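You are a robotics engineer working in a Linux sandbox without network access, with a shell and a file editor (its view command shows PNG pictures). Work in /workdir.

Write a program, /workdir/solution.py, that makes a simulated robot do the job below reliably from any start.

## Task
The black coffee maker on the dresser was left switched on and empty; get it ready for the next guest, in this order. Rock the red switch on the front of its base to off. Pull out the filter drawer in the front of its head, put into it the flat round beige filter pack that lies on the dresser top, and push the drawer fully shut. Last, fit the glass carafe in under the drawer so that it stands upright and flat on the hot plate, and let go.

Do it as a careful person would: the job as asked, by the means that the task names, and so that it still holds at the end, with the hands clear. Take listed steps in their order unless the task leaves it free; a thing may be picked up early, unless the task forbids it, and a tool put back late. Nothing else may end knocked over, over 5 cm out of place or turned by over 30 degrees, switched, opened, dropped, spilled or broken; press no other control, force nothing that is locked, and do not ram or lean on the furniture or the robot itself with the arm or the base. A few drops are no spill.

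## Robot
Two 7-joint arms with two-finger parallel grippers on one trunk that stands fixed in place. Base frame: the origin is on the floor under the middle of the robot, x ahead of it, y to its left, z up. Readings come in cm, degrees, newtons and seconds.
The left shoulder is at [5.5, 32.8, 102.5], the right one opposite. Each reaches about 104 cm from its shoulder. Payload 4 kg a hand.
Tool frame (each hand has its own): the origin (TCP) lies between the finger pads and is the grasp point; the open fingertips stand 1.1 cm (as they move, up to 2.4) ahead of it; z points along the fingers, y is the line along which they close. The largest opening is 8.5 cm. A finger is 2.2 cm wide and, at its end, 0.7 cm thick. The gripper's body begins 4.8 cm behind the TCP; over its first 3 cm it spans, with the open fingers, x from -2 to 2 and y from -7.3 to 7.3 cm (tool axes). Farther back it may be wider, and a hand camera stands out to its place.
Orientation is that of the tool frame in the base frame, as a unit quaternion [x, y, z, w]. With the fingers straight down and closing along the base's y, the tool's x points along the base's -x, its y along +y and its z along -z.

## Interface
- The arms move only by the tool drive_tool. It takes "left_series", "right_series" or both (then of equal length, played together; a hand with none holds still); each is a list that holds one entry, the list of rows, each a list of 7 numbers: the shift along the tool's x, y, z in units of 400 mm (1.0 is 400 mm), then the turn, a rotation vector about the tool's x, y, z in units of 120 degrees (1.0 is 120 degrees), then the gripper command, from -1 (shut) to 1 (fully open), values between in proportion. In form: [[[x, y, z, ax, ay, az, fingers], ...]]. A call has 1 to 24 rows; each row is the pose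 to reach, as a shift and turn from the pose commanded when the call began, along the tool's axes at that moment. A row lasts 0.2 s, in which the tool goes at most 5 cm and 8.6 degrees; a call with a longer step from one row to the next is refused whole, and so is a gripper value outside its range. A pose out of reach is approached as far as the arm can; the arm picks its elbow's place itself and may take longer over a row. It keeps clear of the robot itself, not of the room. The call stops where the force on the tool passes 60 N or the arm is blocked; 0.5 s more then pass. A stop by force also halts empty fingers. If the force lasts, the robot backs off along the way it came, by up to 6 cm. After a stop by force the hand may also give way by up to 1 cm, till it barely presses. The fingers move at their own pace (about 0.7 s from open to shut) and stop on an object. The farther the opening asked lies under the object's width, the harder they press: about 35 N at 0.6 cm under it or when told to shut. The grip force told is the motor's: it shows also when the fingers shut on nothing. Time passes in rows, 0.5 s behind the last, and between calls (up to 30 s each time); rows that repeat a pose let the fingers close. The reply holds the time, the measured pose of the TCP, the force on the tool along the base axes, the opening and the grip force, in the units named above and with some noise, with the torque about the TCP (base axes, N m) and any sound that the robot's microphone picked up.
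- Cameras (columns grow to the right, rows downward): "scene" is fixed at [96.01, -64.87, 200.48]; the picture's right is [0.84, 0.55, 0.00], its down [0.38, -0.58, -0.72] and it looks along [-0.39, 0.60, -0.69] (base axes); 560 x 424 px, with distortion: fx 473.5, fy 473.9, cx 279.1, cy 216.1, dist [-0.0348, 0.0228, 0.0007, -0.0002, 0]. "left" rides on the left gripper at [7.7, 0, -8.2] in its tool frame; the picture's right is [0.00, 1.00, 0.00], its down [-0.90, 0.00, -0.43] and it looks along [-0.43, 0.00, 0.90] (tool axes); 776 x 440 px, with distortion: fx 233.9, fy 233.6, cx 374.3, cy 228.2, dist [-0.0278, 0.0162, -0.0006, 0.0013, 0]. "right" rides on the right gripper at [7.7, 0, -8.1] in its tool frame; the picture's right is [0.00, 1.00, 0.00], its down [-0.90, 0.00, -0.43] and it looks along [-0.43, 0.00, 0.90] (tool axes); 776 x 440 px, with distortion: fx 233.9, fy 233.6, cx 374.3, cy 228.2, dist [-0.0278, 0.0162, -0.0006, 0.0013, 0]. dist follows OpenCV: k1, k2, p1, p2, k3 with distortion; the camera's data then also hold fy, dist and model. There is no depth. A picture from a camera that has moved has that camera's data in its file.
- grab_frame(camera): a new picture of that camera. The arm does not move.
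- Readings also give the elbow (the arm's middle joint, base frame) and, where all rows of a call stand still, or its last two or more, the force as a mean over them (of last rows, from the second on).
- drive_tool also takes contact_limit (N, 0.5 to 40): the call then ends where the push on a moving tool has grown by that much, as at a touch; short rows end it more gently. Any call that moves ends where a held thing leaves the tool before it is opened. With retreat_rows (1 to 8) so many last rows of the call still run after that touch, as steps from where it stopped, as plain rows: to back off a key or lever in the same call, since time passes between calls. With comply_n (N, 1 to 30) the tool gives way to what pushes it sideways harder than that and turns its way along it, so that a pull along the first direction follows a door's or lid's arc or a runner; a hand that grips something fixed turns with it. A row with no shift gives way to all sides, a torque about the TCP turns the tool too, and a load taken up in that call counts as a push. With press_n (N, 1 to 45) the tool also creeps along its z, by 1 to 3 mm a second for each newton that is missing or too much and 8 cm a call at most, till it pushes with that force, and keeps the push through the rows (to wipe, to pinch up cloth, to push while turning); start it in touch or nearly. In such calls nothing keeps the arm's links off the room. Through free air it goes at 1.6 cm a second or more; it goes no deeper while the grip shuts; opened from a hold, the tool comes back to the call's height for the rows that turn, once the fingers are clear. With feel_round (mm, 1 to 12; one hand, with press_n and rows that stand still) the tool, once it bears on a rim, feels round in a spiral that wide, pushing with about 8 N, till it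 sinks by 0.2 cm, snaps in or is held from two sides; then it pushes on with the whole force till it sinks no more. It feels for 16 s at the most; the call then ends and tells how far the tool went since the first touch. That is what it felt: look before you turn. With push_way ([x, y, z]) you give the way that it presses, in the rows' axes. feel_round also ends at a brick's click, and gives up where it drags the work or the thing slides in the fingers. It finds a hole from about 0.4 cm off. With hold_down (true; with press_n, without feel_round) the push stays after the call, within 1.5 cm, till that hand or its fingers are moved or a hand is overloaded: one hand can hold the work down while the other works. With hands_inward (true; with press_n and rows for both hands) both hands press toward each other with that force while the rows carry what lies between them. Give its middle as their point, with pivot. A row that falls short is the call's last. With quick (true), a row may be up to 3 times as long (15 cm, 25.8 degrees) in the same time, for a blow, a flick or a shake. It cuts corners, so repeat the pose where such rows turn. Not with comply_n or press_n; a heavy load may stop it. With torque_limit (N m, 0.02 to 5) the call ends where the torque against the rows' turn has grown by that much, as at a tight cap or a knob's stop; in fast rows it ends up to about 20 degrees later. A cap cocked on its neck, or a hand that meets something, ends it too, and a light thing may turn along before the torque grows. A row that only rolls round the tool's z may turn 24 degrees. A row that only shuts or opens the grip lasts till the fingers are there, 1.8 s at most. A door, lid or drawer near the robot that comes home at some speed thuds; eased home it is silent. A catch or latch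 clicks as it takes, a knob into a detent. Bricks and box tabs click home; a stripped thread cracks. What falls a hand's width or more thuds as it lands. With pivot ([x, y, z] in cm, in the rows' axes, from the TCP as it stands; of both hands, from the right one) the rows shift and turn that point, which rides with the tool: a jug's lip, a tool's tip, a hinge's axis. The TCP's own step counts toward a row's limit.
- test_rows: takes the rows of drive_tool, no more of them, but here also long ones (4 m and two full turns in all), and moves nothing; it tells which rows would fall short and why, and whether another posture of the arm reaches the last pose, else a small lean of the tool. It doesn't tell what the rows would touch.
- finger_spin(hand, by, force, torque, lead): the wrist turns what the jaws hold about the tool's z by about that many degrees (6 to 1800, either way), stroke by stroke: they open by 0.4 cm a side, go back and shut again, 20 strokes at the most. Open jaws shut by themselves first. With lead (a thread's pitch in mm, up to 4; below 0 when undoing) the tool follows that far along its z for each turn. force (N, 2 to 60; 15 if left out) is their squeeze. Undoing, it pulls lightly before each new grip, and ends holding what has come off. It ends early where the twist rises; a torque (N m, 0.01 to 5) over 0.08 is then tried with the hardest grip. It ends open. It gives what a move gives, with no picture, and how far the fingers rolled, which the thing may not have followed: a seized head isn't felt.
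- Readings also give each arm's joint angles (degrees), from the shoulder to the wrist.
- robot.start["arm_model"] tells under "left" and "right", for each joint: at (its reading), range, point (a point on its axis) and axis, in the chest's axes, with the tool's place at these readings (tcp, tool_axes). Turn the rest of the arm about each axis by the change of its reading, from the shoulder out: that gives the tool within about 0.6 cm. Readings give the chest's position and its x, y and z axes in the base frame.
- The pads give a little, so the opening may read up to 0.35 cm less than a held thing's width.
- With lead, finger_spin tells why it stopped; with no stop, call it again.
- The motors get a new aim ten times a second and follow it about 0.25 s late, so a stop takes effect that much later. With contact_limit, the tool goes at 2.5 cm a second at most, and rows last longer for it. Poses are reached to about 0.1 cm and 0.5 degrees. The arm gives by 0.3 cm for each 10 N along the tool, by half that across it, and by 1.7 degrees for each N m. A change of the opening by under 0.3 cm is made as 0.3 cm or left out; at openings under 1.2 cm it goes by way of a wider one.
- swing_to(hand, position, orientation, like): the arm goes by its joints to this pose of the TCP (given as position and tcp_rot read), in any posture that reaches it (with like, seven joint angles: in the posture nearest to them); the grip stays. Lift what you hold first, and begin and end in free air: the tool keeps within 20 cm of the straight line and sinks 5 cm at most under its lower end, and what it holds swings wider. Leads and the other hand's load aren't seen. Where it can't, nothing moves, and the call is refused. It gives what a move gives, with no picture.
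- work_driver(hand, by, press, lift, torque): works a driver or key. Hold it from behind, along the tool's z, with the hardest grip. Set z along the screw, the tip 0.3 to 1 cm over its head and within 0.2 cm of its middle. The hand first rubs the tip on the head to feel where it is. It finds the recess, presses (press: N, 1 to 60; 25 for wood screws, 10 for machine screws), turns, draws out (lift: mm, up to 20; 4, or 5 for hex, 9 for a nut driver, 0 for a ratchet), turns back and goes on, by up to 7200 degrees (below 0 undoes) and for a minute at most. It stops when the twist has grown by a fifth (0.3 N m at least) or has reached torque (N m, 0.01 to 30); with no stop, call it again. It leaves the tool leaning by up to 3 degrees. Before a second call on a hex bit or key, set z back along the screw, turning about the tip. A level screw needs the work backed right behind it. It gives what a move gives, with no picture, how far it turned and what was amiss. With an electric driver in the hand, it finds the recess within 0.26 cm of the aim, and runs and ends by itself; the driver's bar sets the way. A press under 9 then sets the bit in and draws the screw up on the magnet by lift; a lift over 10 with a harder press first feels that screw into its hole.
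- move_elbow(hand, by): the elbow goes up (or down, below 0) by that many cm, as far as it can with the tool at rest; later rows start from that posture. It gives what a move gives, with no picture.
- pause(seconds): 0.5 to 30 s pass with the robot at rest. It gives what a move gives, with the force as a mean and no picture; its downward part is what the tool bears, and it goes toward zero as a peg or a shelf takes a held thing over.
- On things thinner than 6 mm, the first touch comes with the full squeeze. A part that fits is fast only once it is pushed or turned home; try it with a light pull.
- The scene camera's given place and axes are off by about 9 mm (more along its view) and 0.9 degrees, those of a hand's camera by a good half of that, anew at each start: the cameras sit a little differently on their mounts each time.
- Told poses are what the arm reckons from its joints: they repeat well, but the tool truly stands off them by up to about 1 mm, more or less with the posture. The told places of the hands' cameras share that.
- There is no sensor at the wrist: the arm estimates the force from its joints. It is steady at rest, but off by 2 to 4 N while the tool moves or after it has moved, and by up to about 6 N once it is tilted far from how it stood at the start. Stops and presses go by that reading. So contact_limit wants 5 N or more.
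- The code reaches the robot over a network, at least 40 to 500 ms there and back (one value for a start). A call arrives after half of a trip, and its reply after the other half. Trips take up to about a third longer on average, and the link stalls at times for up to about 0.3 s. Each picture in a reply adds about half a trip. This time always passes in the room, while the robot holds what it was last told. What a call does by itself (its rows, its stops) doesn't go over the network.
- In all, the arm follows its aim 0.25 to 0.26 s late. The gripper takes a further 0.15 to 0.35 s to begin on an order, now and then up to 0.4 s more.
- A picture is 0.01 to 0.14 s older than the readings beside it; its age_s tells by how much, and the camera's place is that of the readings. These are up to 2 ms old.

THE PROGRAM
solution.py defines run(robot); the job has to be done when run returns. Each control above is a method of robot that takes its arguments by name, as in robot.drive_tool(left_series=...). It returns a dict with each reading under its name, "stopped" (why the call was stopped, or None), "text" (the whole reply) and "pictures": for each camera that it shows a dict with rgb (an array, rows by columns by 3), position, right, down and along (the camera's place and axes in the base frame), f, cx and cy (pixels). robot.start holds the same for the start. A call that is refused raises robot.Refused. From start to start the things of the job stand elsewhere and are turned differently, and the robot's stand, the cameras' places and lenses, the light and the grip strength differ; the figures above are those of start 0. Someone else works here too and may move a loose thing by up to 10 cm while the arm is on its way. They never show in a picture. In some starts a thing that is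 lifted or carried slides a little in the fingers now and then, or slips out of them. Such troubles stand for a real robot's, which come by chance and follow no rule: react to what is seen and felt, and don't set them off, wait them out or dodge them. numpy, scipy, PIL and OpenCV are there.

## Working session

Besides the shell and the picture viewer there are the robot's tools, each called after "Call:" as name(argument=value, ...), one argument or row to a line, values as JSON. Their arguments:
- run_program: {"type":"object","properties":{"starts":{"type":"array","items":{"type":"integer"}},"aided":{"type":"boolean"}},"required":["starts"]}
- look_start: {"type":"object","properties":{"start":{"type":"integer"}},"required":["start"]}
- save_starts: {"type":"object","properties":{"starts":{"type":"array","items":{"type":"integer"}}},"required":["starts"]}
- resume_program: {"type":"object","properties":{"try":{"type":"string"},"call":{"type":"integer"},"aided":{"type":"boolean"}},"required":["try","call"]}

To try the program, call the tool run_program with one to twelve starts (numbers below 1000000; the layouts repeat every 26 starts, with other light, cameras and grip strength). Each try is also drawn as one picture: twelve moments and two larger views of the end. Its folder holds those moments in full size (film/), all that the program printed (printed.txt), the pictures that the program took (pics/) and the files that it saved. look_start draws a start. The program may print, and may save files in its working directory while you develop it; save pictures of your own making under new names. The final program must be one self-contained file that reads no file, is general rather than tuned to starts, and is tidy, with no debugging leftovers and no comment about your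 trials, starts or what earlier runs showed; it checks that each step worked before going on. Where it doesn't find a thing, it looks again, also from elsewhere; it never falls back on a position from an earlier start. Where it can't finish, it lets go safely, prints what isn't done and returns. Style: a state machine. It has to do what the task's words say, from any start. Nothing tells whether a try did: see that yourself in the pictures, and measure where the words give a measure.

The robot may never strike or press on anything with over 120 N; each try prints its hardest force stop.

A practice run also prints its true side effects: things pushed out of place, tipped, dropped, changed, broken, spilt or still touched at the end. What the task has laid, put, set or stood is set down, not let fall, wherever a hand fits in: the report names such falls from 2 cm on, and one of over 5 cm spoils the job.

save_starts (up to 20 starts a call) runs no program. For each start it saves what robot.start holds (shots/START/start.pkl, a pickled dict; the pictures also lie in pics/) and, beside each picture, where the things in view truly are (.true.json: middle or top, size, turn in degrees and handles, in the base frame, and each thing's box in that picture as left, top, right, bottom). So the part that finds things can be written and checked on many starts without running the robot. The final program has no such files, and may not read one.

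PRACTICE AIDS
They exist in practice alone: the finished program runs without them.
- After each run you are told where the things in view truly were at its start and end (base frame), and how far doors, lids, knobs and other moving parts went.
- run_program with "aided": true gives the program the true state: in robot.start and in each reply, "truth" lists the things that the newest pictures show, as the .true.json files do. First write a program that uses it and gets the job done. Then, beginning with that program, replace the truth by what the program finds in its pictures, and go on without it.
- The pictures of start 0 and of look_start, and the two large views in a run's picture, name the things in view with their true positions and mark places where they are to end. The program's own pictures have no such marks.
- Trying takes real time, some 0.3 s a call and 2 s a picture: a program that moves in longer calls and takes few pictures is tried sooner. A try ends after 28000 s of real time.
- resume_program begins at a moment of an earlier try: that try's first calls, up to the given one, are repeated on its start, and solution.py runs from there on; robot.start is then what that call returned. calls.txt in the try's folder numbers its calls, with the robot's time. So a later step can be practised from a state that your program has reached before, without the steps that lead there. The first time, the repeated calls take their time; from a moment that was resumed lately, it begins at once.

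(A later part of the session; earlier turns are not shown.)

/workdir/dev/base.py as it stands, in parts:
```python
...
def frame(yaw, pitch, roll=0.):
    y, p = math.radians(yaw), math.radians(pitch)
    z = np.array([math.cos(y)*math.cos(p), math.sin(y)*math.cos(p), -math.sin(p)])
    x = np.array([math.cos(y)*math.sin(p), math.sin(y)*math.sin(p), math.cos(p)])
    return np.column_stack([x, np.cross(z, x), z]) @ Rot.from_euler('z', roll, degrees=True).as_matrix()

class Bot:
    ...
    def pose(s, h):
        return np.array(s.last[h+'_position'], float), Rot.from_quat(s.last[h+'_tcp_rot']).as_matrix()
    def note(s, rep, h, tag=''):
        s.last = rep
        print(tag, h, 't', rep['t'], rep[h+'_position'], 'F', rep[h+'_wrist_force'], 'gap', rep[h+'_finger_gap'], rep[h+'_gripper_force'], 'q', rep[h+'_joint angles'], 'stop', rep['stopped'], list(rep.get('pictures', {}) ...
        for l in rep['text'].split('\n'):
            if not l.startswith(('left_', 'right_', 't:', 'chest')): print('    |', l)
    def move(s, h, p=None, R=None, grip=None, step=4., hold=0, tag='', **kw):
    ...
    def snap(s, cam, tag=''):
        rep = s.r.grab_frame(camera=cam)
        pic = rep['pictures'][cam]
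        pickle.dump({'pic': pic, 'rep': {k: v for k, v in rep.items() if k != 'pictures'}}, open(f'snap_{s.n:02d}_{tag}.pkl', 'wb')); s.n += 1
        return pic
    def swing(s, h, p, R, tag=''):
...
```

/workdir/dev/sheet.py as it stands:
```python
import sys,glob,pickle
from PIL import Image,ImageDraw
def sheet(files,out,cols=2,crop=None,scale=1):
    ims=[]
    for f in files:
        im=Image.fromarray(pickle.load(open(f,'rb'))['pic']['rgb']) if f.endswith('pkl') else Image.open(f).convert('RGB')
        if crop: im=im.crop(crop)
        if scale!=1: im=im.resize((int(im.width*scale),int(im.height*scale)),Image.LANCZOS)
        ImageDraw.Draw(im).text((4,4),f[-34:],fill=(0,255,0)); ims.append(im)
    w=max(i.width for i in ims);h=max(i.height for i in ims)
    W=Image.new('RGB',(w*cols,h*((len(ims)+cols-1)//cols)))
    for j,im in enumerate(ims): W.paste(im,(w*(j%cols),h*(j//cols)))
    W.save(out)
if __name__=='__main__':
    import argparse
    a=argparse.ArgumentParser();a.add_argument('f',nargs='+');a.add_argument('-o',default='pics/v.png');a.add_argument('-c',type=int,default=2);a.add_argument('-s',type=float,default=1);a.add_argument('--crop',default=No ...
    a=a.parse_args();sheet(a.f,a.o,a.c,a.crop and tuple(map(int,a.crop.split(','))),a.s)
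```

View /workdir/pics/v.png

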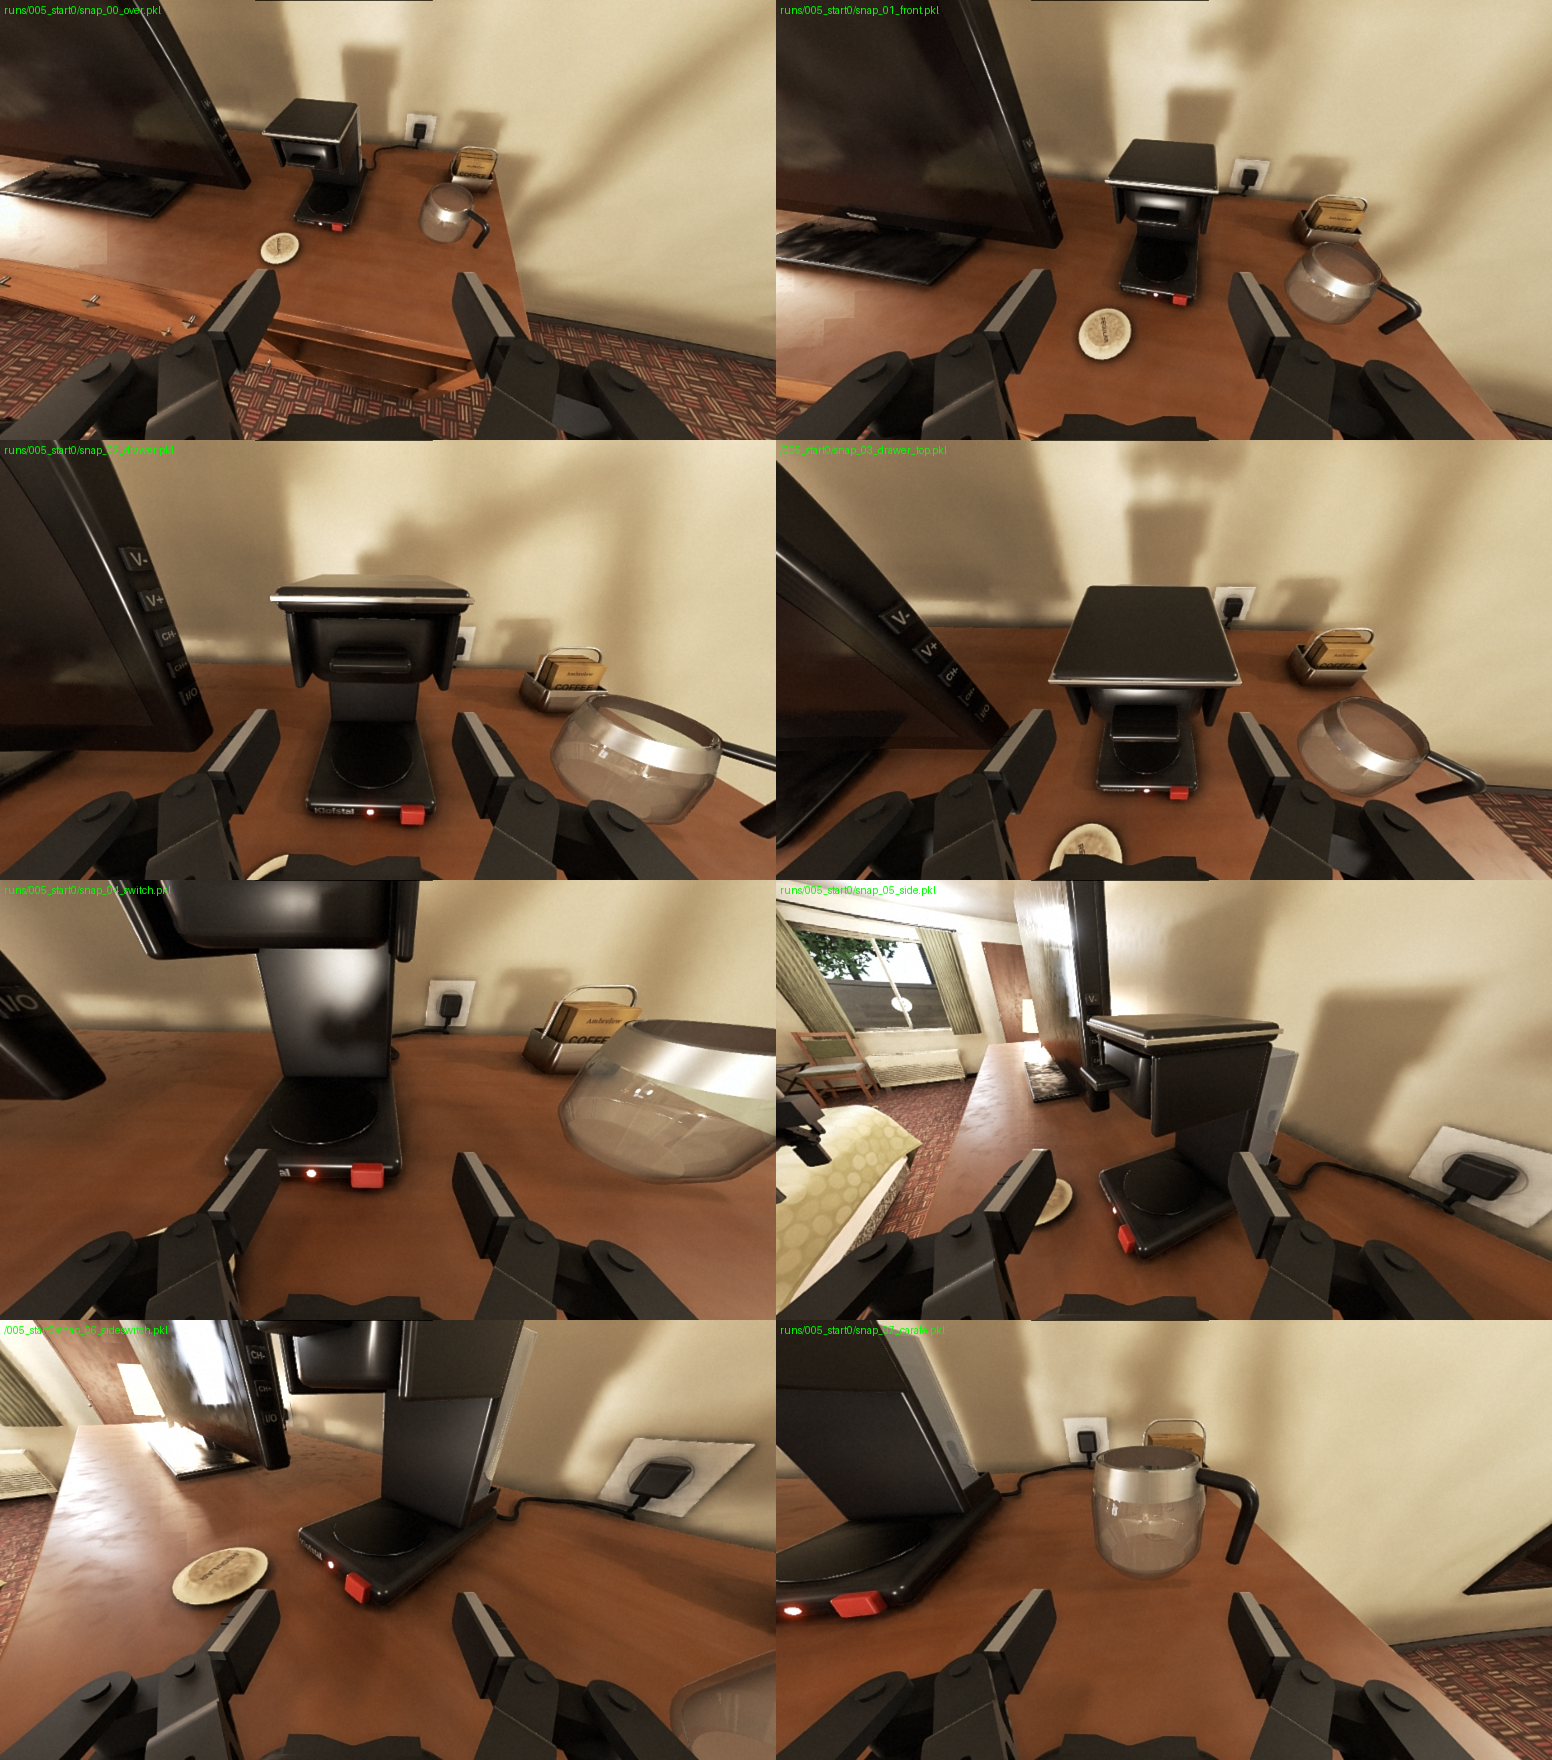

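```bash
cd /workdir; cat > dev/cam.py <<'E'
import numpy as np, cv2, pickle, glob, itertools
from scipy.spatial.transform import Rotation as Rot
from scipy.optimize import least_squares
class Cam:
    def __init__(s,pic,fix=None):
        s.rgb=pic['rgb']; s.p0=np.array(pic['position'],float)
        s.R0=Rot.from_matrix(np.column_stack([pic['right'],pic['down'],pic['along']])).as_matrix()
        s.K=np.array([[pic['f'],0,pic['cx']],[0,pic.get('fy',pic['f']),pic['cy']],[0,0,1.]]); s.d=np.array(pic.get('dist',np.zeros(5)),float)
        s.set(np.zeros(6) if fix is None else fix)
    def set(s,f):
        s.p=s.p0+s.R0@f[:3]; s.R=s.R0@Rot.from_rotvec(f[3:]).as_matrix()
    def proj(s,P):
        Q=(np.atleast_2d(P)-s.p)@s.R; x,y=Q[:,0]/Q[:,2],Q[:,1]/Q[:,2]; r=x*x+y*y; k1,k2,p1,p2,k3=s.d
        g=1+r*(k1+r*(k2+r*k3))
        return np.column_stack([(x*g+2*p1*x*y+p2*(r+2*x*x))*s.K[0,0]+s.K[0,2],(y*g+p1*(r+2*y*y)+2*p2*x*y)*s.K[1,1]+s.K[1,2]])
    def norm(s,uv):
        n=cv2.undistortPointsIter(np.array(uv,float).reshape(-1,1,2),s.K,s.d,None,None,(3,30,1e-9)).reshape(-1,2)
        n=np.column_stack([n,np.ones(len(n))]); return n/np.linalg.norm(n,axis=1)[:,None]
    def ray(s,uv): return s.norm(uv)@s.R.T
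    def onz(s,uv,z):
        d=s.ray(uv); return s.p+d*((z-s.p[2])/d[:,2])[:,None]
    def onplane(s,uv,ax,v):
        d=s.ray(uv); return s.p+d*((v-s.p[ax])/d[:,ax])[:,None]
def tri(obs):
    A=np.zeros((3,3));b=np.zeros(3)
    for c,uv in obs:
        d=c.ray(uv)[0];M=np.eye(3)-np.outer(d,d);A+=M;b+=M@c.p
    P=np.linalg.solve(A,b)
    return P,[round(float(np.linalg.norm(c.proj(P)[0]-uv)),1) for c,uv in obs]
def load(run): return [Cam(pickle.load(open(f,'rb'))['pic']) for f in sorted(glob.glob(f'{run}/snap_*.pkl'))]
def calib(cams,verbose=True):
    sift=cv2.SIFT_create(contrastThreshold=0.015)
    F=[]
    for c in cams:
        g=cv2.cvtColor(c.rgb,cv2.COLOR_RGB2GRAY); g=(255*(g/255.)**.6).astype(np.uint8)
        k,d=sift.detectAndCompute(g,None); F.append((np.array([x.pt for x in k]),d))
    M=[]
    for i,j in itertools.combinations(range(len(cams)),2):
        m=cv2.BFMatcher().knnMatch(F[i][1],F[j][1],k=2)
        m=[a for a,b in m if a.distance<.75*b.distance]
        if not m: continue
        a=F[i][0][[x.queryIdx for x in m]];b=F[j][0][[x.trainIdx for x in m]]
        keep=np.linalg.norm(a-b,axis=1)>4
        if keep.sum(): M.append((i,j,cams[i].norm(a[keep]),cams[j].norm(b[keep])))
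    def res(f,M):
        for c in cams:c.set(f)
        out=[]
        for i,j,a,b in M:
            t=cams[j].p-cams[i].p;a=a@cams[i].R.T;b=b@cams[j].R.T
            na=np.cross(t,a);nb=np.cross(t,b)
            out.append(234*np.sum(na*b,1)/np.sqrt(np.sum(na*na,1)+np.sum(nb*nb,1)))
        return out
    f=np.zeros(6)
    for th in (8,3,1.2):
        M2=[(i,j,a[np.abs(r)<th],b[np.abs(r)<th]) for (i,j,a,b),r in zip(M,res(f,M))]
        r=least_squares(lambda f:np.r_[np.concatenate(res(f,M2)),f[:3]/.5*.4,f[3:]/.01*.4],f,loss='cauchy',f_scale=th/3,x_scale=[1,1,1,.02,.02,.02]);f=r.x
        if verbose:print(len(r.fun),np.median(np.abs(r.fun)).round(2),f[:3].round(2),np.degrees(f[3:]).round(2),(np.sqrt(np.diag(np.linalg.inv(r.jac.T@r.jac)))*.4*[1,1,1,57,57,57]).round(2))
    for c in cams:c.set(f)
    return f
E
cat > dev/t2.py <<'E'
import sys; sys.path.insert(0,'dev')
from cam import *
cams=load('runs/005_start0')[:8]
f=calib(cams); np.save('dev/f005.npy',f)
r=pickle.load(open('runs/005_start0/snap_04_switch.pkl','rb'))['rep']
for t in r['truth']: print(t)
E
python3 dev/t2.py
cat > dev/zoom.py <<'E'
import sys,pickle,numpy as np,cv2
def zoom(rgb,box,s,gam=.6,step=10):
    x0,y0,x1,y1=box
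    im=(255*(rgb[y0:y1,x0:x1]/255.)**gam).astype(np.uint8)
    im=cv2.resize(im,None,fx=s,fy=s,interpolation=cv2.INTER_CUBIC)
    for x in range(-(-x0//step)*step,x1,step):
        u=int((x-x0+.5)*s); cv2.line(im,(u,0),(u,6),(0,255,0))
        if x%(2*step)==0: cv2.putText(im,str(x),(u-12,18),0,.38,(0,255,0))
    for y in range(-(-y0//step)*step,y1,step):
        v=int((y-y0+.5)*s); cv2.line(im,(0,v),(6,v),(0,255,0))
        if y%(2*step)==0: cv2.putText(im,str(y),(8,v+4),0,.38,(0,255,0))
    return im
def tile(ims,cols,out='pics/v.png'):
    h=max(i.shape[0] for i in ims);w=max(i.shape[1] for i in ims)
    W=np.zeros((h*(-(-len(ims)//cols)),w*cols,3),np.uint8)
    for j,i in enumerate(ims): W[h*(j//cols):h*(j//cols)+i.shape[0],w*(j%cols):w*(j%cols)+i.shape[1]]=i
    cv2.imwrite(out,W[...,::-1])
E
```

```text
401 0.49 [0.4  0.04 0.24] [-0.42 -0.26 -0.52] [0.03 0.05 0.03 0.04 0.04 0.03]
323 0.28 [0.56 0.07 0.38] [-0.24 -0.33 -0.54] [0.04 0.06 0.04 0.05 0.05 0.04]
276 0.21 [0.54 0.07 0.44] [-0.12 -0.33 -0.63] [0.06 0.08 0.05 0.07 0.06 0.06]
{'name': 'coffee maker switch', 'centre': [76.2, -2.5, 116.3], 'handles': [[75.7, -2.5, 116.4]], 'moves': 'turns', 'axis': [0.0, 1.0, 0.0], 'pivot': [76.4, -2.5, 116.2], 'now': 12.0, 'shut_open': [-12.0, 12.0]}
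{'name': 'coffee maker filter drawer', 'centre': [82.1, 1.5, 131.1], 'handles': [[76.0, 1.5, 132.2]], 'moves': 'slides', 'axis': [-1.0, 0.0, 0.0], 'now': 0.0, 'shut_open': [0.0, 10.0]}
{'name': 'regular coffee filter pack', 'centre': [69.1, 7.7, 115.7], 'size': [7.5, 7.1, 1.4], 'yaw': -153.0, 'tilt': 0, 'foot_top_z': [115.0, 116.4]}
{'name': 'brewer basket', 'top': [82.8, 1.5, 129.7], 'size': [9.4, 9.4], 'yaw': -90.0}
{'name': 'coffee carafe', 'centre': [79.6, -25.9, 119.9], 'size': [14.3, 10.1, 9.8], 'yaw': 51.0, 'tilt': 0, 'foot_top_z': [115.0, 124.8]}
{'name': 'coffee maker hot plate', 'top': [82.8, 1.5, 117.5], 'size': [10.0, 10.0], 'yaw': -90.0}
{'name': 'coffee maker', 'centre': [87.0, 1.5, 125.8], 'size': [13.0, 21.0, 21.6], 'yaw': -90.0, 'tilt': 0, 'foot_top_z': [115.0, 136.6]}
{'name': 'coffee maker water tank', 'centre': [93.7, 1.5, 125.2], 'size': [10.0, 6.4, 16.0], 'yaw': -90.0, 'tilt': 0, 'foot_top_z': [117.2, 133.2]}
{'name': 'television power key', 'centre': [81.4, 19.6, 126.0], 'handles': [[81.4, 19.4, 126.0]], 'moves': 'slides', 'axis': [0.0, 1.0, 0.0], 'now': -0.0, 'shut_open': [0.0, 0.2]}
{'name': 'television channel up key', 'centre': [81.4, 19.6, 129.0], 'handles': [[81.4, 19.4, 129.0]], 'moves': 'slides', 'axis': [0.0, 1.0, 0.0], 'now': -0.0, 'shut_open': [0.0, 0.2]}
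{'name': 'television channel down key', 'centre': [81.4, 19.6, 132.0], 'handles': [[81.4, 19.4, 132.0]], 'moves': 'slides', 'axis': [0.0, 1.0, 0.0], 'now': -0.0, 'shut_open': [0.0, 0.2]}
{'name': 'television volume up key', 'centre': [81.4, 19.6, 135.0], 'handles': [[81.4, 19.4, 135.0]], 'moves': 'slides', 'axis': [0.0, 1.0, 0.0], 'now': -0.0, 'shut_open': [0.0, 0.2]}
{'name': 'television volume down key', 'centre': [81.4, 19.6, 138.0], 'handles': [[81.4, 19.4, 138.0]], 'moves': 'slides', 'axis': [0.0, 1.0, 0.0], 'now': -0.0, 'shut_open': [0.0, 0.2]}
{'name': 'coffee maker cord', 'centre': [107.3, -9.6, 115.6], 'corners': [[112.8, -17.2, 114.7], [113.7, -16.6, 115.0], [97.6, -3.5, 116.0], [97.6, -4.2, 115.9]], 'top_z': 117.0}
{'name': 'boxed coffee portion', 'centre': [96.3, -31.0, 119.4], 'size': [7.5, 1.4, 8.0], 'yaw': -90.0, 'tilt': 0, 'foot_top_z': [115.4, 123.4]}
{'name': 'boxed coffee portion', 'centre': [98.0, -31.0, 119.4], 'size': [7.5, 1.4, 8.0], 'yaw': -90.0, 'tilt': 0, 'foot_top_z': [115.4, 123.4]}
```

```bash
cd /workdir; cat > dev/t3.py <<'E'
import sys; sys.path.insert(0,'dev')
from cam import *; from zoom import *
c=load('runs/005_start0')
tile([zoom(c[2].rgb,(260,120,500,270),3),zoom(c[3].rgb,(260,190,500,370),3),zoom(c[5].rgb,(290,120,530,290),3),zoom(c[6].rgb,(280,190,400,290),6),zoom(c[7].rgb,(300,110,500,270),3.6),zoom(c[4].rgb,(290,250,410,320),6)],2)
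E
python3 dev/t3.py
```

```text
(no output)
```

View /workdir/pics/v.png

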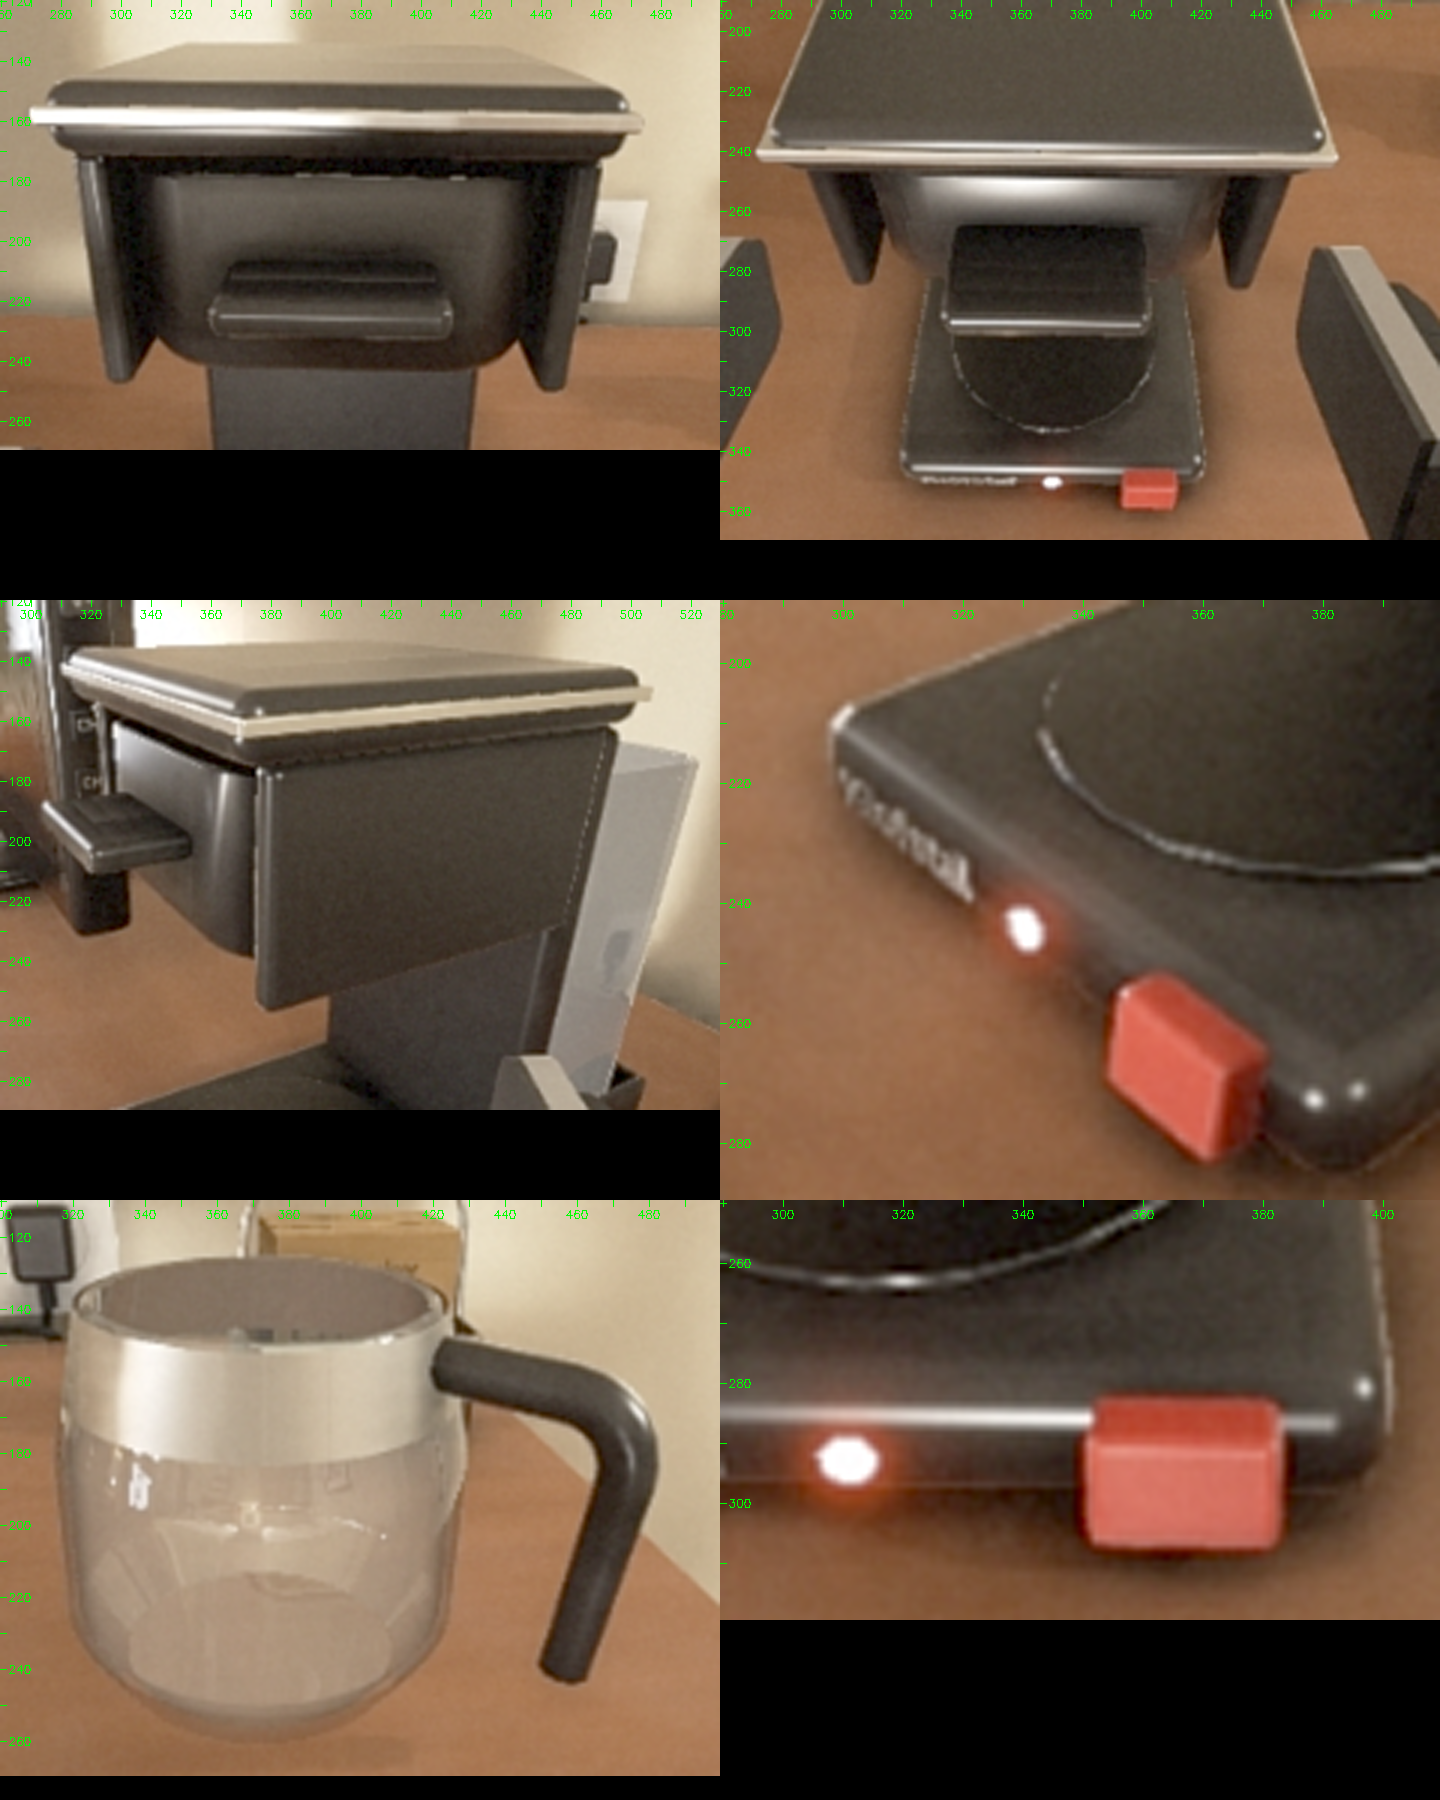

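```bash
cd /workdir; cat > dev/t3.py <<'E'
import sys; sys.path.insert(0,'dev')
from cam import *; from zoom import *
np.set_printoptions(precision=2,suppress=True)
c=load('runs/005_start0'); f=np.load('dev/f005.npy')
for x in c[:8]:x.set(f)
O=np.array([82.8,1.5,115])
def T(n,**k):
    P,e=tri([(c[int(a[1:])],np.array(b)) for a,b in k.items()]);print(n,P-O,e)
T('trimFL',v2=(269.5,157.8),v3=(271.8,241.5),v5=(311.2,142.2))
T('trimFR',v2=(474.2,160.5),v3=(465.5,242.8),v5=(370.5,163.2))
T('tabFR',v2=(410.5,226.8),v3=(403.2,297.5),v5=(320.2,207.2))
T('tabFL',v2=(329.5,225.5),v3=(333.5,296.8),v5=(304,189))
T('wallR',v2=(443.5,250.2),v3=(432.8,285.8),v5=(380.2,256.2))
T('lamp',v3=(370.2,350.2),v4=(311,293),v6=(330.3,244.3))
T('swBR',v4=(382.5,307.5),v6=(361.5,282.8))
T('swBL',v4=(351,307),v6=(344,268.5))
T('swTR',v4=(383,290.5),v6=(363.5,268.5))
T('swTRb',v4=(382,283),v6=(370.5,264.5))
print('trimBR',c[5].onplane((507.2,150.5),1,1.5-6.3)-O,'tabBR',c[5].onplane((352.8,202.2),1,1.5-2)-O)
print('tab thick',c[2].onplane([(370,220),(370,232)],0,75.1)-O)
print('drawer front',c[2].onplane([(370,178),(370,243),(370,207)],0,77.6)-O)
# carafe
a=np.radians(51);hd=-np.array([np.cos(a),np.sin(a),0]);C=np.array([79.6,-25.9,115])-hd*(7.15-5.05)
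n=np.cross(hd,[0,0,1])
for nm,uv in dict(root=(422,155),rootT=(424,148),rootB=(421,162),elbowO=(482,180),elbowI=(465,180),end=(456,241),endI=(449.5,239),endO=(462.5,242),topO=(465,158),topI=(458,171)).items():
    d=c[7].ray(uv)[0];P=c[7].p+d*((C-c[7].p)@n)/(d@n);print(nm,((P-C)@hd).round(2),(P[2]-115).round(2))
im=c[7].rgb.copy()
ims=[]
for k,box in((7,(300,110,500,270)),(4,(540,120,776,320)),(2,(540,240,776,400)),(3,(500,240,736,400))):
    z=zoom(c[k].rgb,box,3.2)
    th=np.linspace(0,2*np.pi,60)
    for r,h in((4.2,9.8),(4.7,7.2),(5.05,5),(5.05,2),(4.2,0)):
        P=C+np.column_stack([r*np.cos(th),r*np.sin(th),0*th+h])
        for u in (c[k].proj(P)-box[:2]+.5)*3.2: cv2.circle(z,tuple(map(int,u)),1,(0,0,255),-1)
    ims.append(z)
tile(ims,2)
E
python3 dev/t3.py
```

```text
trimFL [-5.62  6.4  21.02] [0.4, 0.7, 0.5]
trimFR [-5.64 -6.41 20.99] [0.3, 0.5, 0.5]
tabFR [-7.73 -2.48 17.35] [0.3, 0.9, 0.8]
tabFL [-7.73  2.47 17.41] [1.1, 0.5, 0.5]
wallR [-4.55 -5.75 13.84] [0.2, 0.8, 1.0]
lamp [-6.4   0.05  1.16] [0.1, 0.3, 0.2]
swBR [-7.2  -5.05  0.79] [0.7, 0.6]
swBL [-7.18 -2.87  0.74] [0.5, 0.4]
swTR [-6.94 -5.05  2.2 ] [0.1, 0.1]
swTRb [-6.18 -5.    2.06] [0.0, 0.0]
trimBR [[ 7.39 -6.3  20.96]] tabBR [[-4.92 -2.   17.1 ]]
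tab thick [[-7.7  -0.03 17.74]
 [-7.7  -0.04 16.93]]
drawer front [[-5.2   0.06 19.69]
 [-5.2   0.05 14.75]
 [-5.2   0.05 17.64]]
root 4.52 9.03
rootT 4.6 9.56
rootB 4.51 8.49
elbowO 9.04 8.05
elbowI 7.94 7.8
end 8.42 2.38
endI 7.86 2.38
endO 8.93 2.48
topO 7.6 9.34
topI 7.33 8.35
```

View /workdir/pics/v.png

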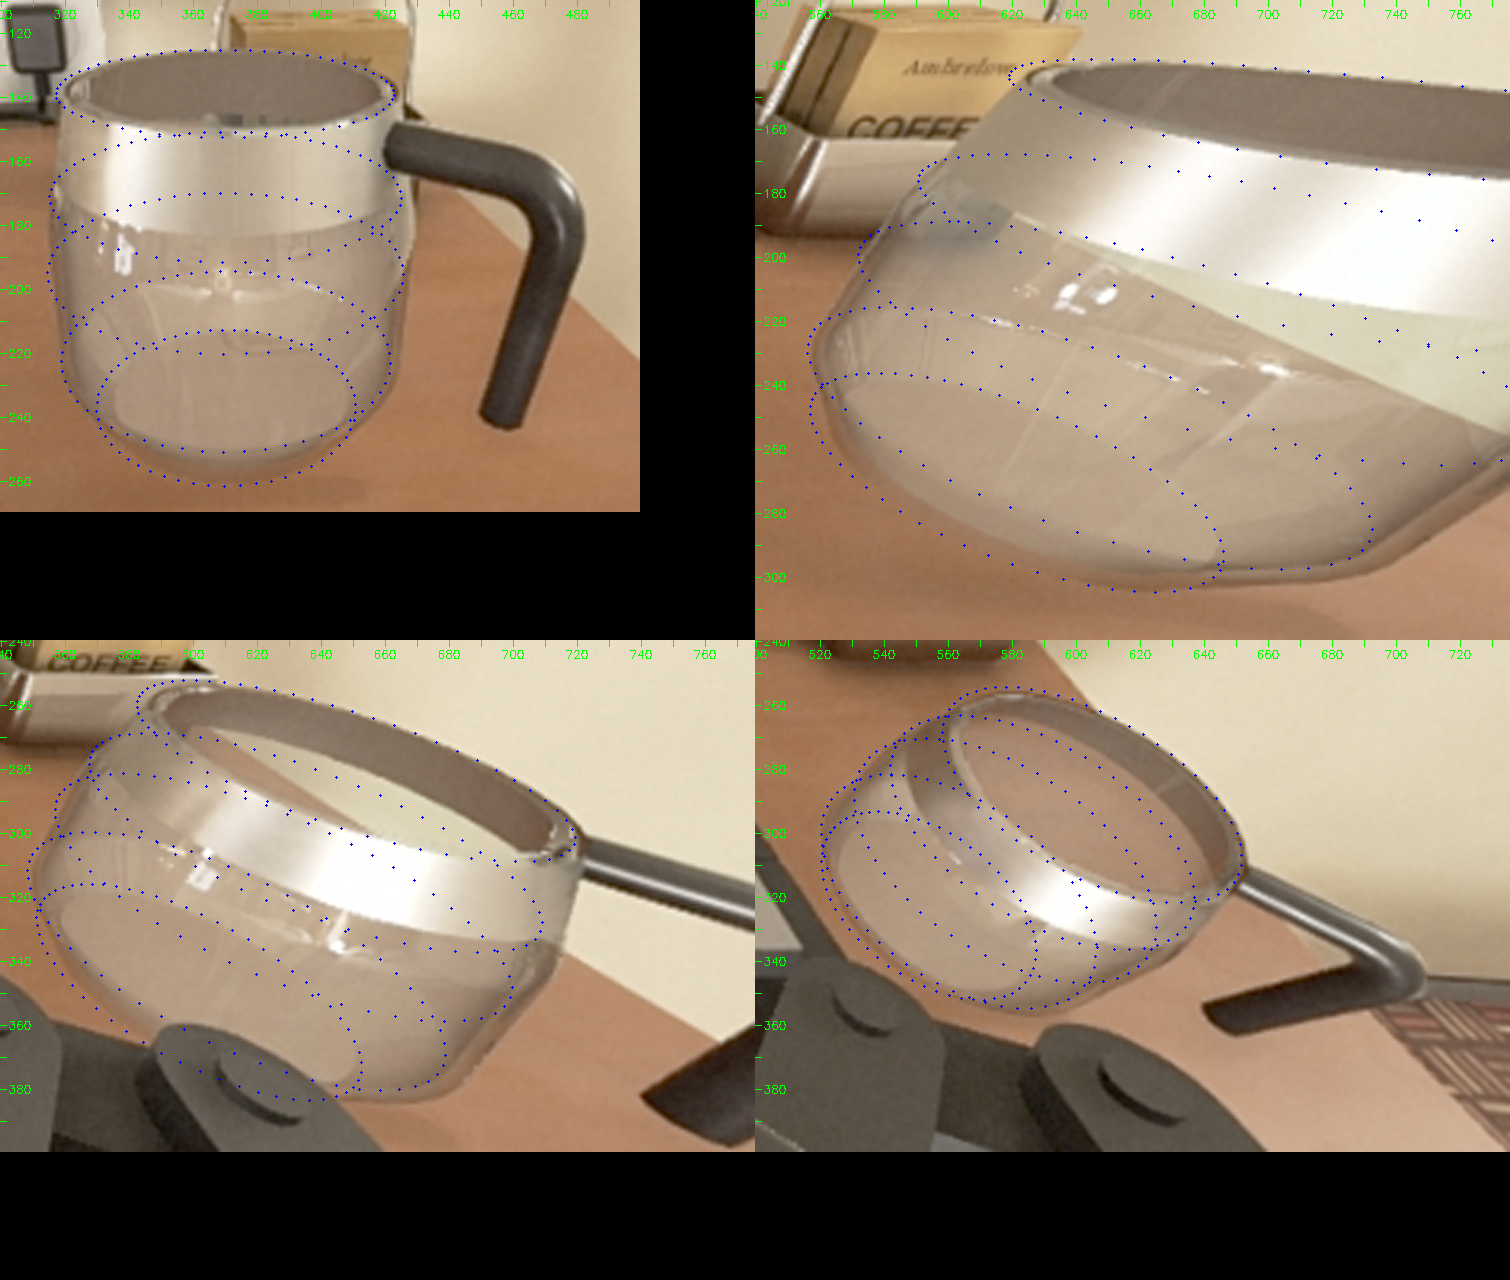

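```bash
cd /workdir; cat > dev/e2.py <<'E'
def run(robot):
    b = Bot(robot)
    b.move('right',[33,-33,125]); b.move('left',[33,33,125])
    b.swing('right',[56,-20,138],frame(0,0))
    b.swing('left',[48,-4,139],frame(-80,-20))
    b.snap('left','side_open')
    b.move('right',grip=2*7.1/8.5-1,hold=3); b.move('right',R=frame(0,0,90))
    b.snap('left','top_71')
    b.move('right',grip=2*3.5/8.5-1,hold=3)
    b.snap('left','top_35')
    b.move('right',grip=-1,hold=3)
    b.snap('left','top_0')
    b.swing('left',[45,20,140],frame(0,20))
    h='right'
    b.move('right',grip=2*3.5/8.5-1,hold=3)
    O=np.array([82.8,1.5,115])
    R=frame(10,40,90)
    dn=R[:,1]*np.sign(-R[2,1])
    tip=lambda P:np.array(P)+O-R[:,2]*2.3-dn*1.75
    b.swing(h,tip([-13,-4,8]),R)
    b.move(h,tip([-9,-4,1.5]),R)
    b.snap(h,'pre')
    b.move(h,tip([-9,-4,-.5]),R,step=.2,contact_limit=6,tag='table')
    p,_=b.pose(h); print('expected',tip([-9,-4,.54]))
    b.move(h,p+[0,0,.35],R)
    b.snap(h,'low')
    p,_=b.pose(h)
    for k in range(10):
        r=b.move(h,p+[1.2+.15*k,0,0],R,step=.3,hold=2,contact_limit=15,tag='push')
        if r['stopped']: break
    b.snap(h,'pressed')
    b.move(h,tip([-13,-4,6]),R)
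    b.snap(h,'after')
    b.move(h,grip=1,hold=2)
    R=frame(0,10)
    b.swing(h,O+[-14,0,18],R)
    b.move(h,O+[-7.9,0,17.5],R)
    b.snap(h,'tab')
    b.move(h,grip=-1,hold=2)
    b.snap(h,'tabgrip')
    p,_=b.pose(h)
    for k in range(1,12):
        r=b.move(h,p+[-k,0,0],R,step=.5,hold=2,contact_limit=20,tag='pull')
        if r['stopped']: break
    b.move(h,grip=1,hold=2)
    b.move(h,O+[-22,0,19],R)
    b.move(h,O+[-18,0,26],frame(10,25))
    b.snap(h,'open')
    b.move(h,O+[-13,-1,25],frame(20,35))
    b.snap(h,'open2')
    b.move(h,O+[-13,-12,22],frame(60,5))
    b.snap(h,'open3')
E
cat dev/kin.py dev/base.py dev/e2.py > solution.py
```

```text
(no output)
```

Call:
run_program(
  starts=[0],
  aided=true,
)

```text
start 0: the program ran to its end; ended at 97 s after 61 calls; force stops 0; side effects: none; picture: runs/006_start0/film.png
truly, at the start (base frame, cm): coffee maker switch middle [76.2, -2.5, 116.3], turned to 12.0 degrees (shut -12.0, open 12.0); coffee maker filter drawer middle [82.1, 1.5, 131.1], slid to 0.0 (shut 0.0, open 10.0); regular coffee filter pack middle [69.1, 7.7, 115.7], turned -153.0 degrees; coffee carafe middle [79.6, -25.9, 119.9], turned 51.0 degrees; coffee maker hot plate top [82.8, 1.5, 117.5], turned -90.0 degrees; top dresser drawer middle [72.3, 46.3, 90.7], slid to 0.0 (shut 0.0, open 35.2)
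truly, at the end (base frame, cm): coffee maker switch middle [75.8, -2.6, 116.2], turned to -12.0 degrees (shut -12.0, open 12.0); coffee maker filter drawer middle [71.7, 1.4, 131.1], slid to 10.0 (shut 0.0, open 10.0); regular coffee filter pack middle [69.1, 7.7, 115.7], turned -153.0 degrees; brewer basket top [72.4, 1.4, 129.7], turned -90.0 degrees; coffee carafe middle [79.6, -25.9, 119.9], turned 51.0 degrees; coffee maker hot plate top [82.4, 1.4, 117.5], turned -90.0 degrees; coffee maker middle [86.6, 1.5, 125.8], turned -90.0 degrees; coffee maker water tank middle [93.3, 1.5, 125.2], turned -90.0 degrees; television volume down key middle [81.4, 19.6, 138.0], slid to -0.0 (shut 0.0, open 0.2); television volume up key middle [81.4, 19.6, 135.0], slid to -0.0 (shut 0.0, open 0.2); television channel down key middle [81.4, 19.6, 132.0], slid to -0.0 (shut 0.0, open 0.2); television channel up key middle [81.4, 19.6, 129.0], slid to -0.0 (shut 0.0, open 0.2); television power key middle [81.4, 19.6, 126.0], slid to -0.0 (shut 0.0, open 0.2); boxed coffee portion middle [96.3, -31.0, 119.4], turned -90.0 degrees; coffee caddy middle [98.0, -31.0, 120.3], turned -90.0 degrees; boxed coffee portion middle [99.7, -31.0, 119.4], turned -90.0 degrees
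truly, parts that move: coffee maker switch turns from -12 (shut) to 12 (open) degrees: 12 at the start, -12 to 12 on the way, -12 at the end; coffee maker filter drawer slides from 0 (shut) to 100 (open) mm: 0 at the start, 0 to 100 on the way, 100 at the end; top dresser drawer slides from 0 (shut) to 352 (open) mm: 0 at the start, 0 to 0 on the way, 0 at the end; television volume down key slides from 0 (shut) to 2 (open) mm: -0 at the start, -0 to -0 on the way, -0 at the end; television volume up key slides from 0 (shut) to 2 (open) mm: -0 at the start, -0 to -0 on the way, -0 at the end; television channel down key slides from 0 (shut) to 2 (open) mm: -0 at the start, -0 to -0 on the way, -0 at the end; television channel up key slides from 0 (shut) to 2 (open) mm: -0 at the start, -0 to -0 on the way, -0 at the end; television power key slides from 0 (shut) to 2 (open) mm: -0 at the start, -0 to -0 on the way, -0 at the end
86.4] stop None []
    | right joints allow a turn about the tool's z of: [90.0, -260.0]
pull right t 77.0 [69.9, 1.45, 132.49] F [3.1, -4.1, 0.4] gap 4.99 34.1 q [52.6, 23.4, 10.9, 72.6, 76.8, 42.0, -87.1] stop None []
    | right joints allow a turn about the tool's z of: [90.0, -260.0]
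pull right t 78.7 [68.92, 1.46, 132.47] F [2.7, -3.4, -0.7] gap 4.99 34.1 q [53.6, 22.5, 10.9, 73.9, 77.4, 42.9, -88.1] stop None []
    | right joints allow a turn about the tool's z of: [90.0, -260.0]
pull right t 80.4 [67.86, 1.48, 132.48] F [1.9, -4.2, 1.2] gap 4.99 33.3 q [54.9, 21.5, 11.2, 75.9, 79.1, 43.7, -90.1] stop None []
    | right joints allow a turn about the tool's z of: [90.0, -260.0]
pull right t 81.9 [66.9, 1.43, 132.47] F [0.9, -4.4, -1.0] gap 4.99 34.3 q [55.6, 20.4, 10.8, 76.9, 78.7, 44.5, -89.7] stop None []
    | right joints allow a turn about the tool's z of: [90.0, -260.0]
pull right t 83.6 [65.93, 1.42, 132.49] F [3.0, -3.7, -0.1] gap 4.99 34.8 q [56.4, 19.5, 10.6, 78.2, 79.1, 45.4, -90.2] stop None []
    | right joints allow a turn about the tool's z of: [80.0, -260.0]
pull right t 85.3 [64.9, 1.45, 132.47] F [0.9, -3.5, -1.2] gap 4.99 34.4 q [57.8, 18.8, 10.6, 79.5, 80.4, 46.8, -91.8] stop None []
    | right joints allow a turn about the tool's z of: [80.0, -260.0]
pull right t 87.0 [64.02, 1.37, 132.46] F [5.5, -1.0, 1.4] gap 4.99 34.3 q [58.6, 18.0, 10.4, 80.6, 80.9, 48.0, -92.3] stop None []
    | right joints allow a turn about the tool's z of: [80.0, -260.0]
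 right t 89.3 [64.02, 1.38, 132.46] F [0.0, -2.1, 1.3] gap 8.51 0.1 q [58.6, 18.1, 10.4, 80.6, 80.9, 48.0, -92.4] stop None []
    | right joints allow a turn about the tool's z of: [80.0, -260.0]
 right t 90.3 [60.59, 1.55, 134.1] F [-0.8, -2.9, -0.4] gap 8.51 0.0 q [61.5, 14.8, 8.9, 82.0, 80.3, 52.0, -90.7] stop None []
    | right joints allow a turn about the tool's z of: [80.0, -260.0]
 right t 91.9 [64.81, 1.49, 140.93] F [-0.8, -1.8, -1.2] gap 8.51 0.1 q [32.9, 20.7, -19.8, 47.5, 47.9, 60.9, -41.3] stop None []
    | right joints allow a turn about the tool's z of: [140.0, -220.0]
 right t 93.6 [69.79, 0.56, 140.08] F [0.0, -2.2, -2.5] gap 8.51 0.0 q [26.1, 35.1, -33.1, 15.9, 39.0, 77.8, -13.4] stop None []
    | right joints allow a turn about the tool's z of: [160.0, -190.0]
 right t 96.4 [69.8, -10.59, 136.99] F [-0.3, -1.4, -1.7] gap 8.51 0.1 q [-39.6, 50.9, -95.1, 66.9, 5.8, 33.7, 46.1] stop None []
    | right joints allow a turn about the tool's z of: [260.0, -160.0]
```

```bash
cd /workdir; sed -i "s/if not l.startswith(('left_', 'right_', 't:', 'chest')): print/if not l.startswith(('left_', 'right_', 't:', 'chest')) and 'allow a turn' not in l: print/" dev/base.py; grep -v "allow a turn" runs/006_start0/printed.txt | sed -n 14,46p | cut -c1-150; python3 dev/sheet.py runs/006_start0/snap_0[0-3]*.pkl runs/006_start0/snap_{05,06,09,10,11,12}*.pkl
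```

```text
 left t 31.0 [45.01, 20.02, 140.03] F [2.2, 0.1, 0.9] gap 8.51 0.1 q [-18.4, -26.9, -29.7, 92.7, 4.9, 42.9, -18.7] stop None []
 right t 33.0 [55.99, -20.04, 137.99] F [-1.5, -2.5, -0.5] gap 3.47 0.0 q [134.7, -39.9, 50.2, 112.7, 119.7, 89.3, -175.1] stop None []
like [  28.   24.   -9.   58.   28.   54. -123.]
 right t 38.8 [69.19, -2.63, 125.83] F [-0.4, -1.5, -1.0] gap 3.47 0.0 q [29.1, 23.7, -7.7, 58.0, 27.6, 54.2, -122.0] stop None []
 right t 39.9 [73.18, -2.55, 119.27] F [0.4, -1.3, -1.1] gap 3.47 0.1 q [27.5, 28.1, -6.0, 62.9, 27.9, 44.2, -124.0] stop None []
table right t 42.8 [73.1, -2.59, 118.32] F [1.1, -2.5, -0.1] gap 3.47 0.1 q [27.9, 27.9, -5.2, 65.2, 28.5, 42.0, -125.2] stop stopped in row 9 (right 
    | stopped in row 9 (right hand): the force on the tool changed by as much as was asked; the commanded pose now lies on the row's line, as far alon
expected [ 73.17265392  -2.61061804 118.35898928]
 right t 43.7 [73.15, -2.6, 118.58] F [-0.1, -2.4, -1.2] gap 3.47 0.1 q [27.4, 28.3, -5.9, 63.5, 27.6, 43.8, -123.4] stop None []
push right t 46.0 [74.33, -2.59, 118.65] F [-0.2, -0.6, -1.0] gap 3.47 0.1 q [27.6, 29.7, -5.3, 61.6, 28.0, 43.8, -123.5] stop None []
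push right t 47.3 [74.54, -2.56, 118.54] F [0.7, -2.1, -0.7] gap 3.47 0.2 q [26.7, 29.9, -6.0, 61.3, 27.1, 43.6, -122.4] stop None []
push right t 48.6 [74.59, -2.7, 118.58] F [2.2, -1.5, -0.4] gap 3.47 0.0 q [27.0, 30.0, -5.6, 61.1, 27.3, 43.9, -122.9] stop None []
push right t 49.9 [74.83, -2.55, 118.58] F [-0.9, -2.8, -1.4] gap 3.47 0.1 q [26.5, 30.6, -6.3, 59.8, 26.7, 44.8, -121.5] stop None []
push right t 51.2 [74.85, -2.54, 118.61] F [-3.5, -2.5, -0.6] gap 3.52 0.8 q [27.3, 30.5, -5.4, 60.3, 27.6, 44.3, -122.8] stop None []
push right t 52.5 [75.0, -2.59, 118.64] F [-5.5, -2.2, -0.3] gap 3.55 1.9 q [26.3, 30.7, -6.3, 59.5, 26.4, 44.7, -121.4] stop None []
push right t 53.8 [75.21, -2.61, 118.71] F [-6.7, -3.5, 2.2] gap 3.55 1.8 q [27.0, 30.9, -5.5, 59.4, 27.1, 44.5, -122.4] stop None []
push right t 55.1 [75.47, -2.6, 118.42] F [-4.2, -2.8, -0.1] gap 3.52 1.6 q [26.4, 31.2, -6.0, 59.2, 26.7, 44.3, -121.5] stop None []
    | heard: click
push right t 56.4 [75.56, -2.62, 118.42] F [-5.7, -3.1, -2.7] gap 3.55 2.0 q [26.7, 31.3, -5.7, 59.2, 27.0, 44.2, -121.8] stop None []
push right t 57.6 [75.7, -2.62, 118.49] F [-5.1, -2.9, -2.9] gap 3.55 2.4 q [26.6, 31.5, -5.8, 58.7, 26.8, 44.5, -121.5] stop None []
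 right t 59.2 [69.29, -2.65, 123.97] F [0.4, -3.2, 0.4] gap 3.47 0.0 q [29.9, 23.1, -5.4, 62.4, 26.9, 49.8, -123.2] stop None []
 right t 61.6 [69.31, -2.62, 123.99] F [0.0, -3.0, -1.3] gap 8.51 0.0 q [29.9, 23.1, -5.4, 62.2, 26.8, 49.9, -123.1] stop None []
like [ 55.  22.  12.  74.  76.  43. -87.]
 right t 65.2 [68.76, 1.54, 133.05] F [-0.8, -3.3, -0.7] gap 8.51 0.1 q [53.6, 22.3, 10.6, 73.4, 77.2, 43.4, -87.3] stop None []
 right t 66.2 [74.95, 1.56, 132.42] F [-0.9, -4.6, 0.9] gap 8.51 0.0 q [47.1, 28.8, 9.7, 64.0, 72.1, 38.8, -81.1] stop None []
 right t 68.7 [74.9, 1.43, 132.49] F [-0.9, -1.9, 2.9] gap 4.99 34.1 q [47.2, 28.6, 10.0, 64.5, 72.7, 38.5, -81.7] stop None []
pull right t 70.5 [74.07, 1.44, 132.48] F [0.7, -1.0, 0.7] gap 4.99 34.0 q [48.2, 27.6, 10.3, 66.1, 73.6, 38.9, -82.9] stop None []
pull right t 72.2 [72.8, 1.43, 132.48] F [1.8, -3.9, -0.4] gap 4.99 34.1 q [49.2, 26.3, 10.1, 67.7, 73.6, 40.0, -83.1] stop None []
pull right t 73.7 [71.91, 1.42, 132.5] F [2.2, -1.4, -0.2] gap 4.99 33.6 q [50.4, 25.3, 10.7, 69.7, 75.3, 40.2, -85.2] stop None []
pull right t 75.3 [70.92, 1.42, 132.48] F [3.4, -4.6, 0.2] gap 4.99 34.2 q [51.5, 24.3, 10.9, 71.3, 76.3, 40.9, -86.4] stop None []
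pull right t 77.0 [69.9, 1.45, 132.49] F [3.1, -4.1, 0.4] gap 4.99 34.1 q [52.6, 23.4, 10.9, 72.6, 76.8, 42.0, -87.1] stop None []
pull right t 78.7 [68.92, 1.46, 132.47] F [2.7, -3.4, -0.7] gap 4.99 34.1 q [53.6, 22.5, 10.9, 73.9, 77.4, 42.9, -88.1] stop None []
pull right t 80.4 [67.86, 1.48, 132.48] F [1.9, -4.2, 1.2] gap 4.99 33.3 q [54.9, 21.5, 11.2, 75.9, 79.1, 43.7, -90.1] stop None []
```

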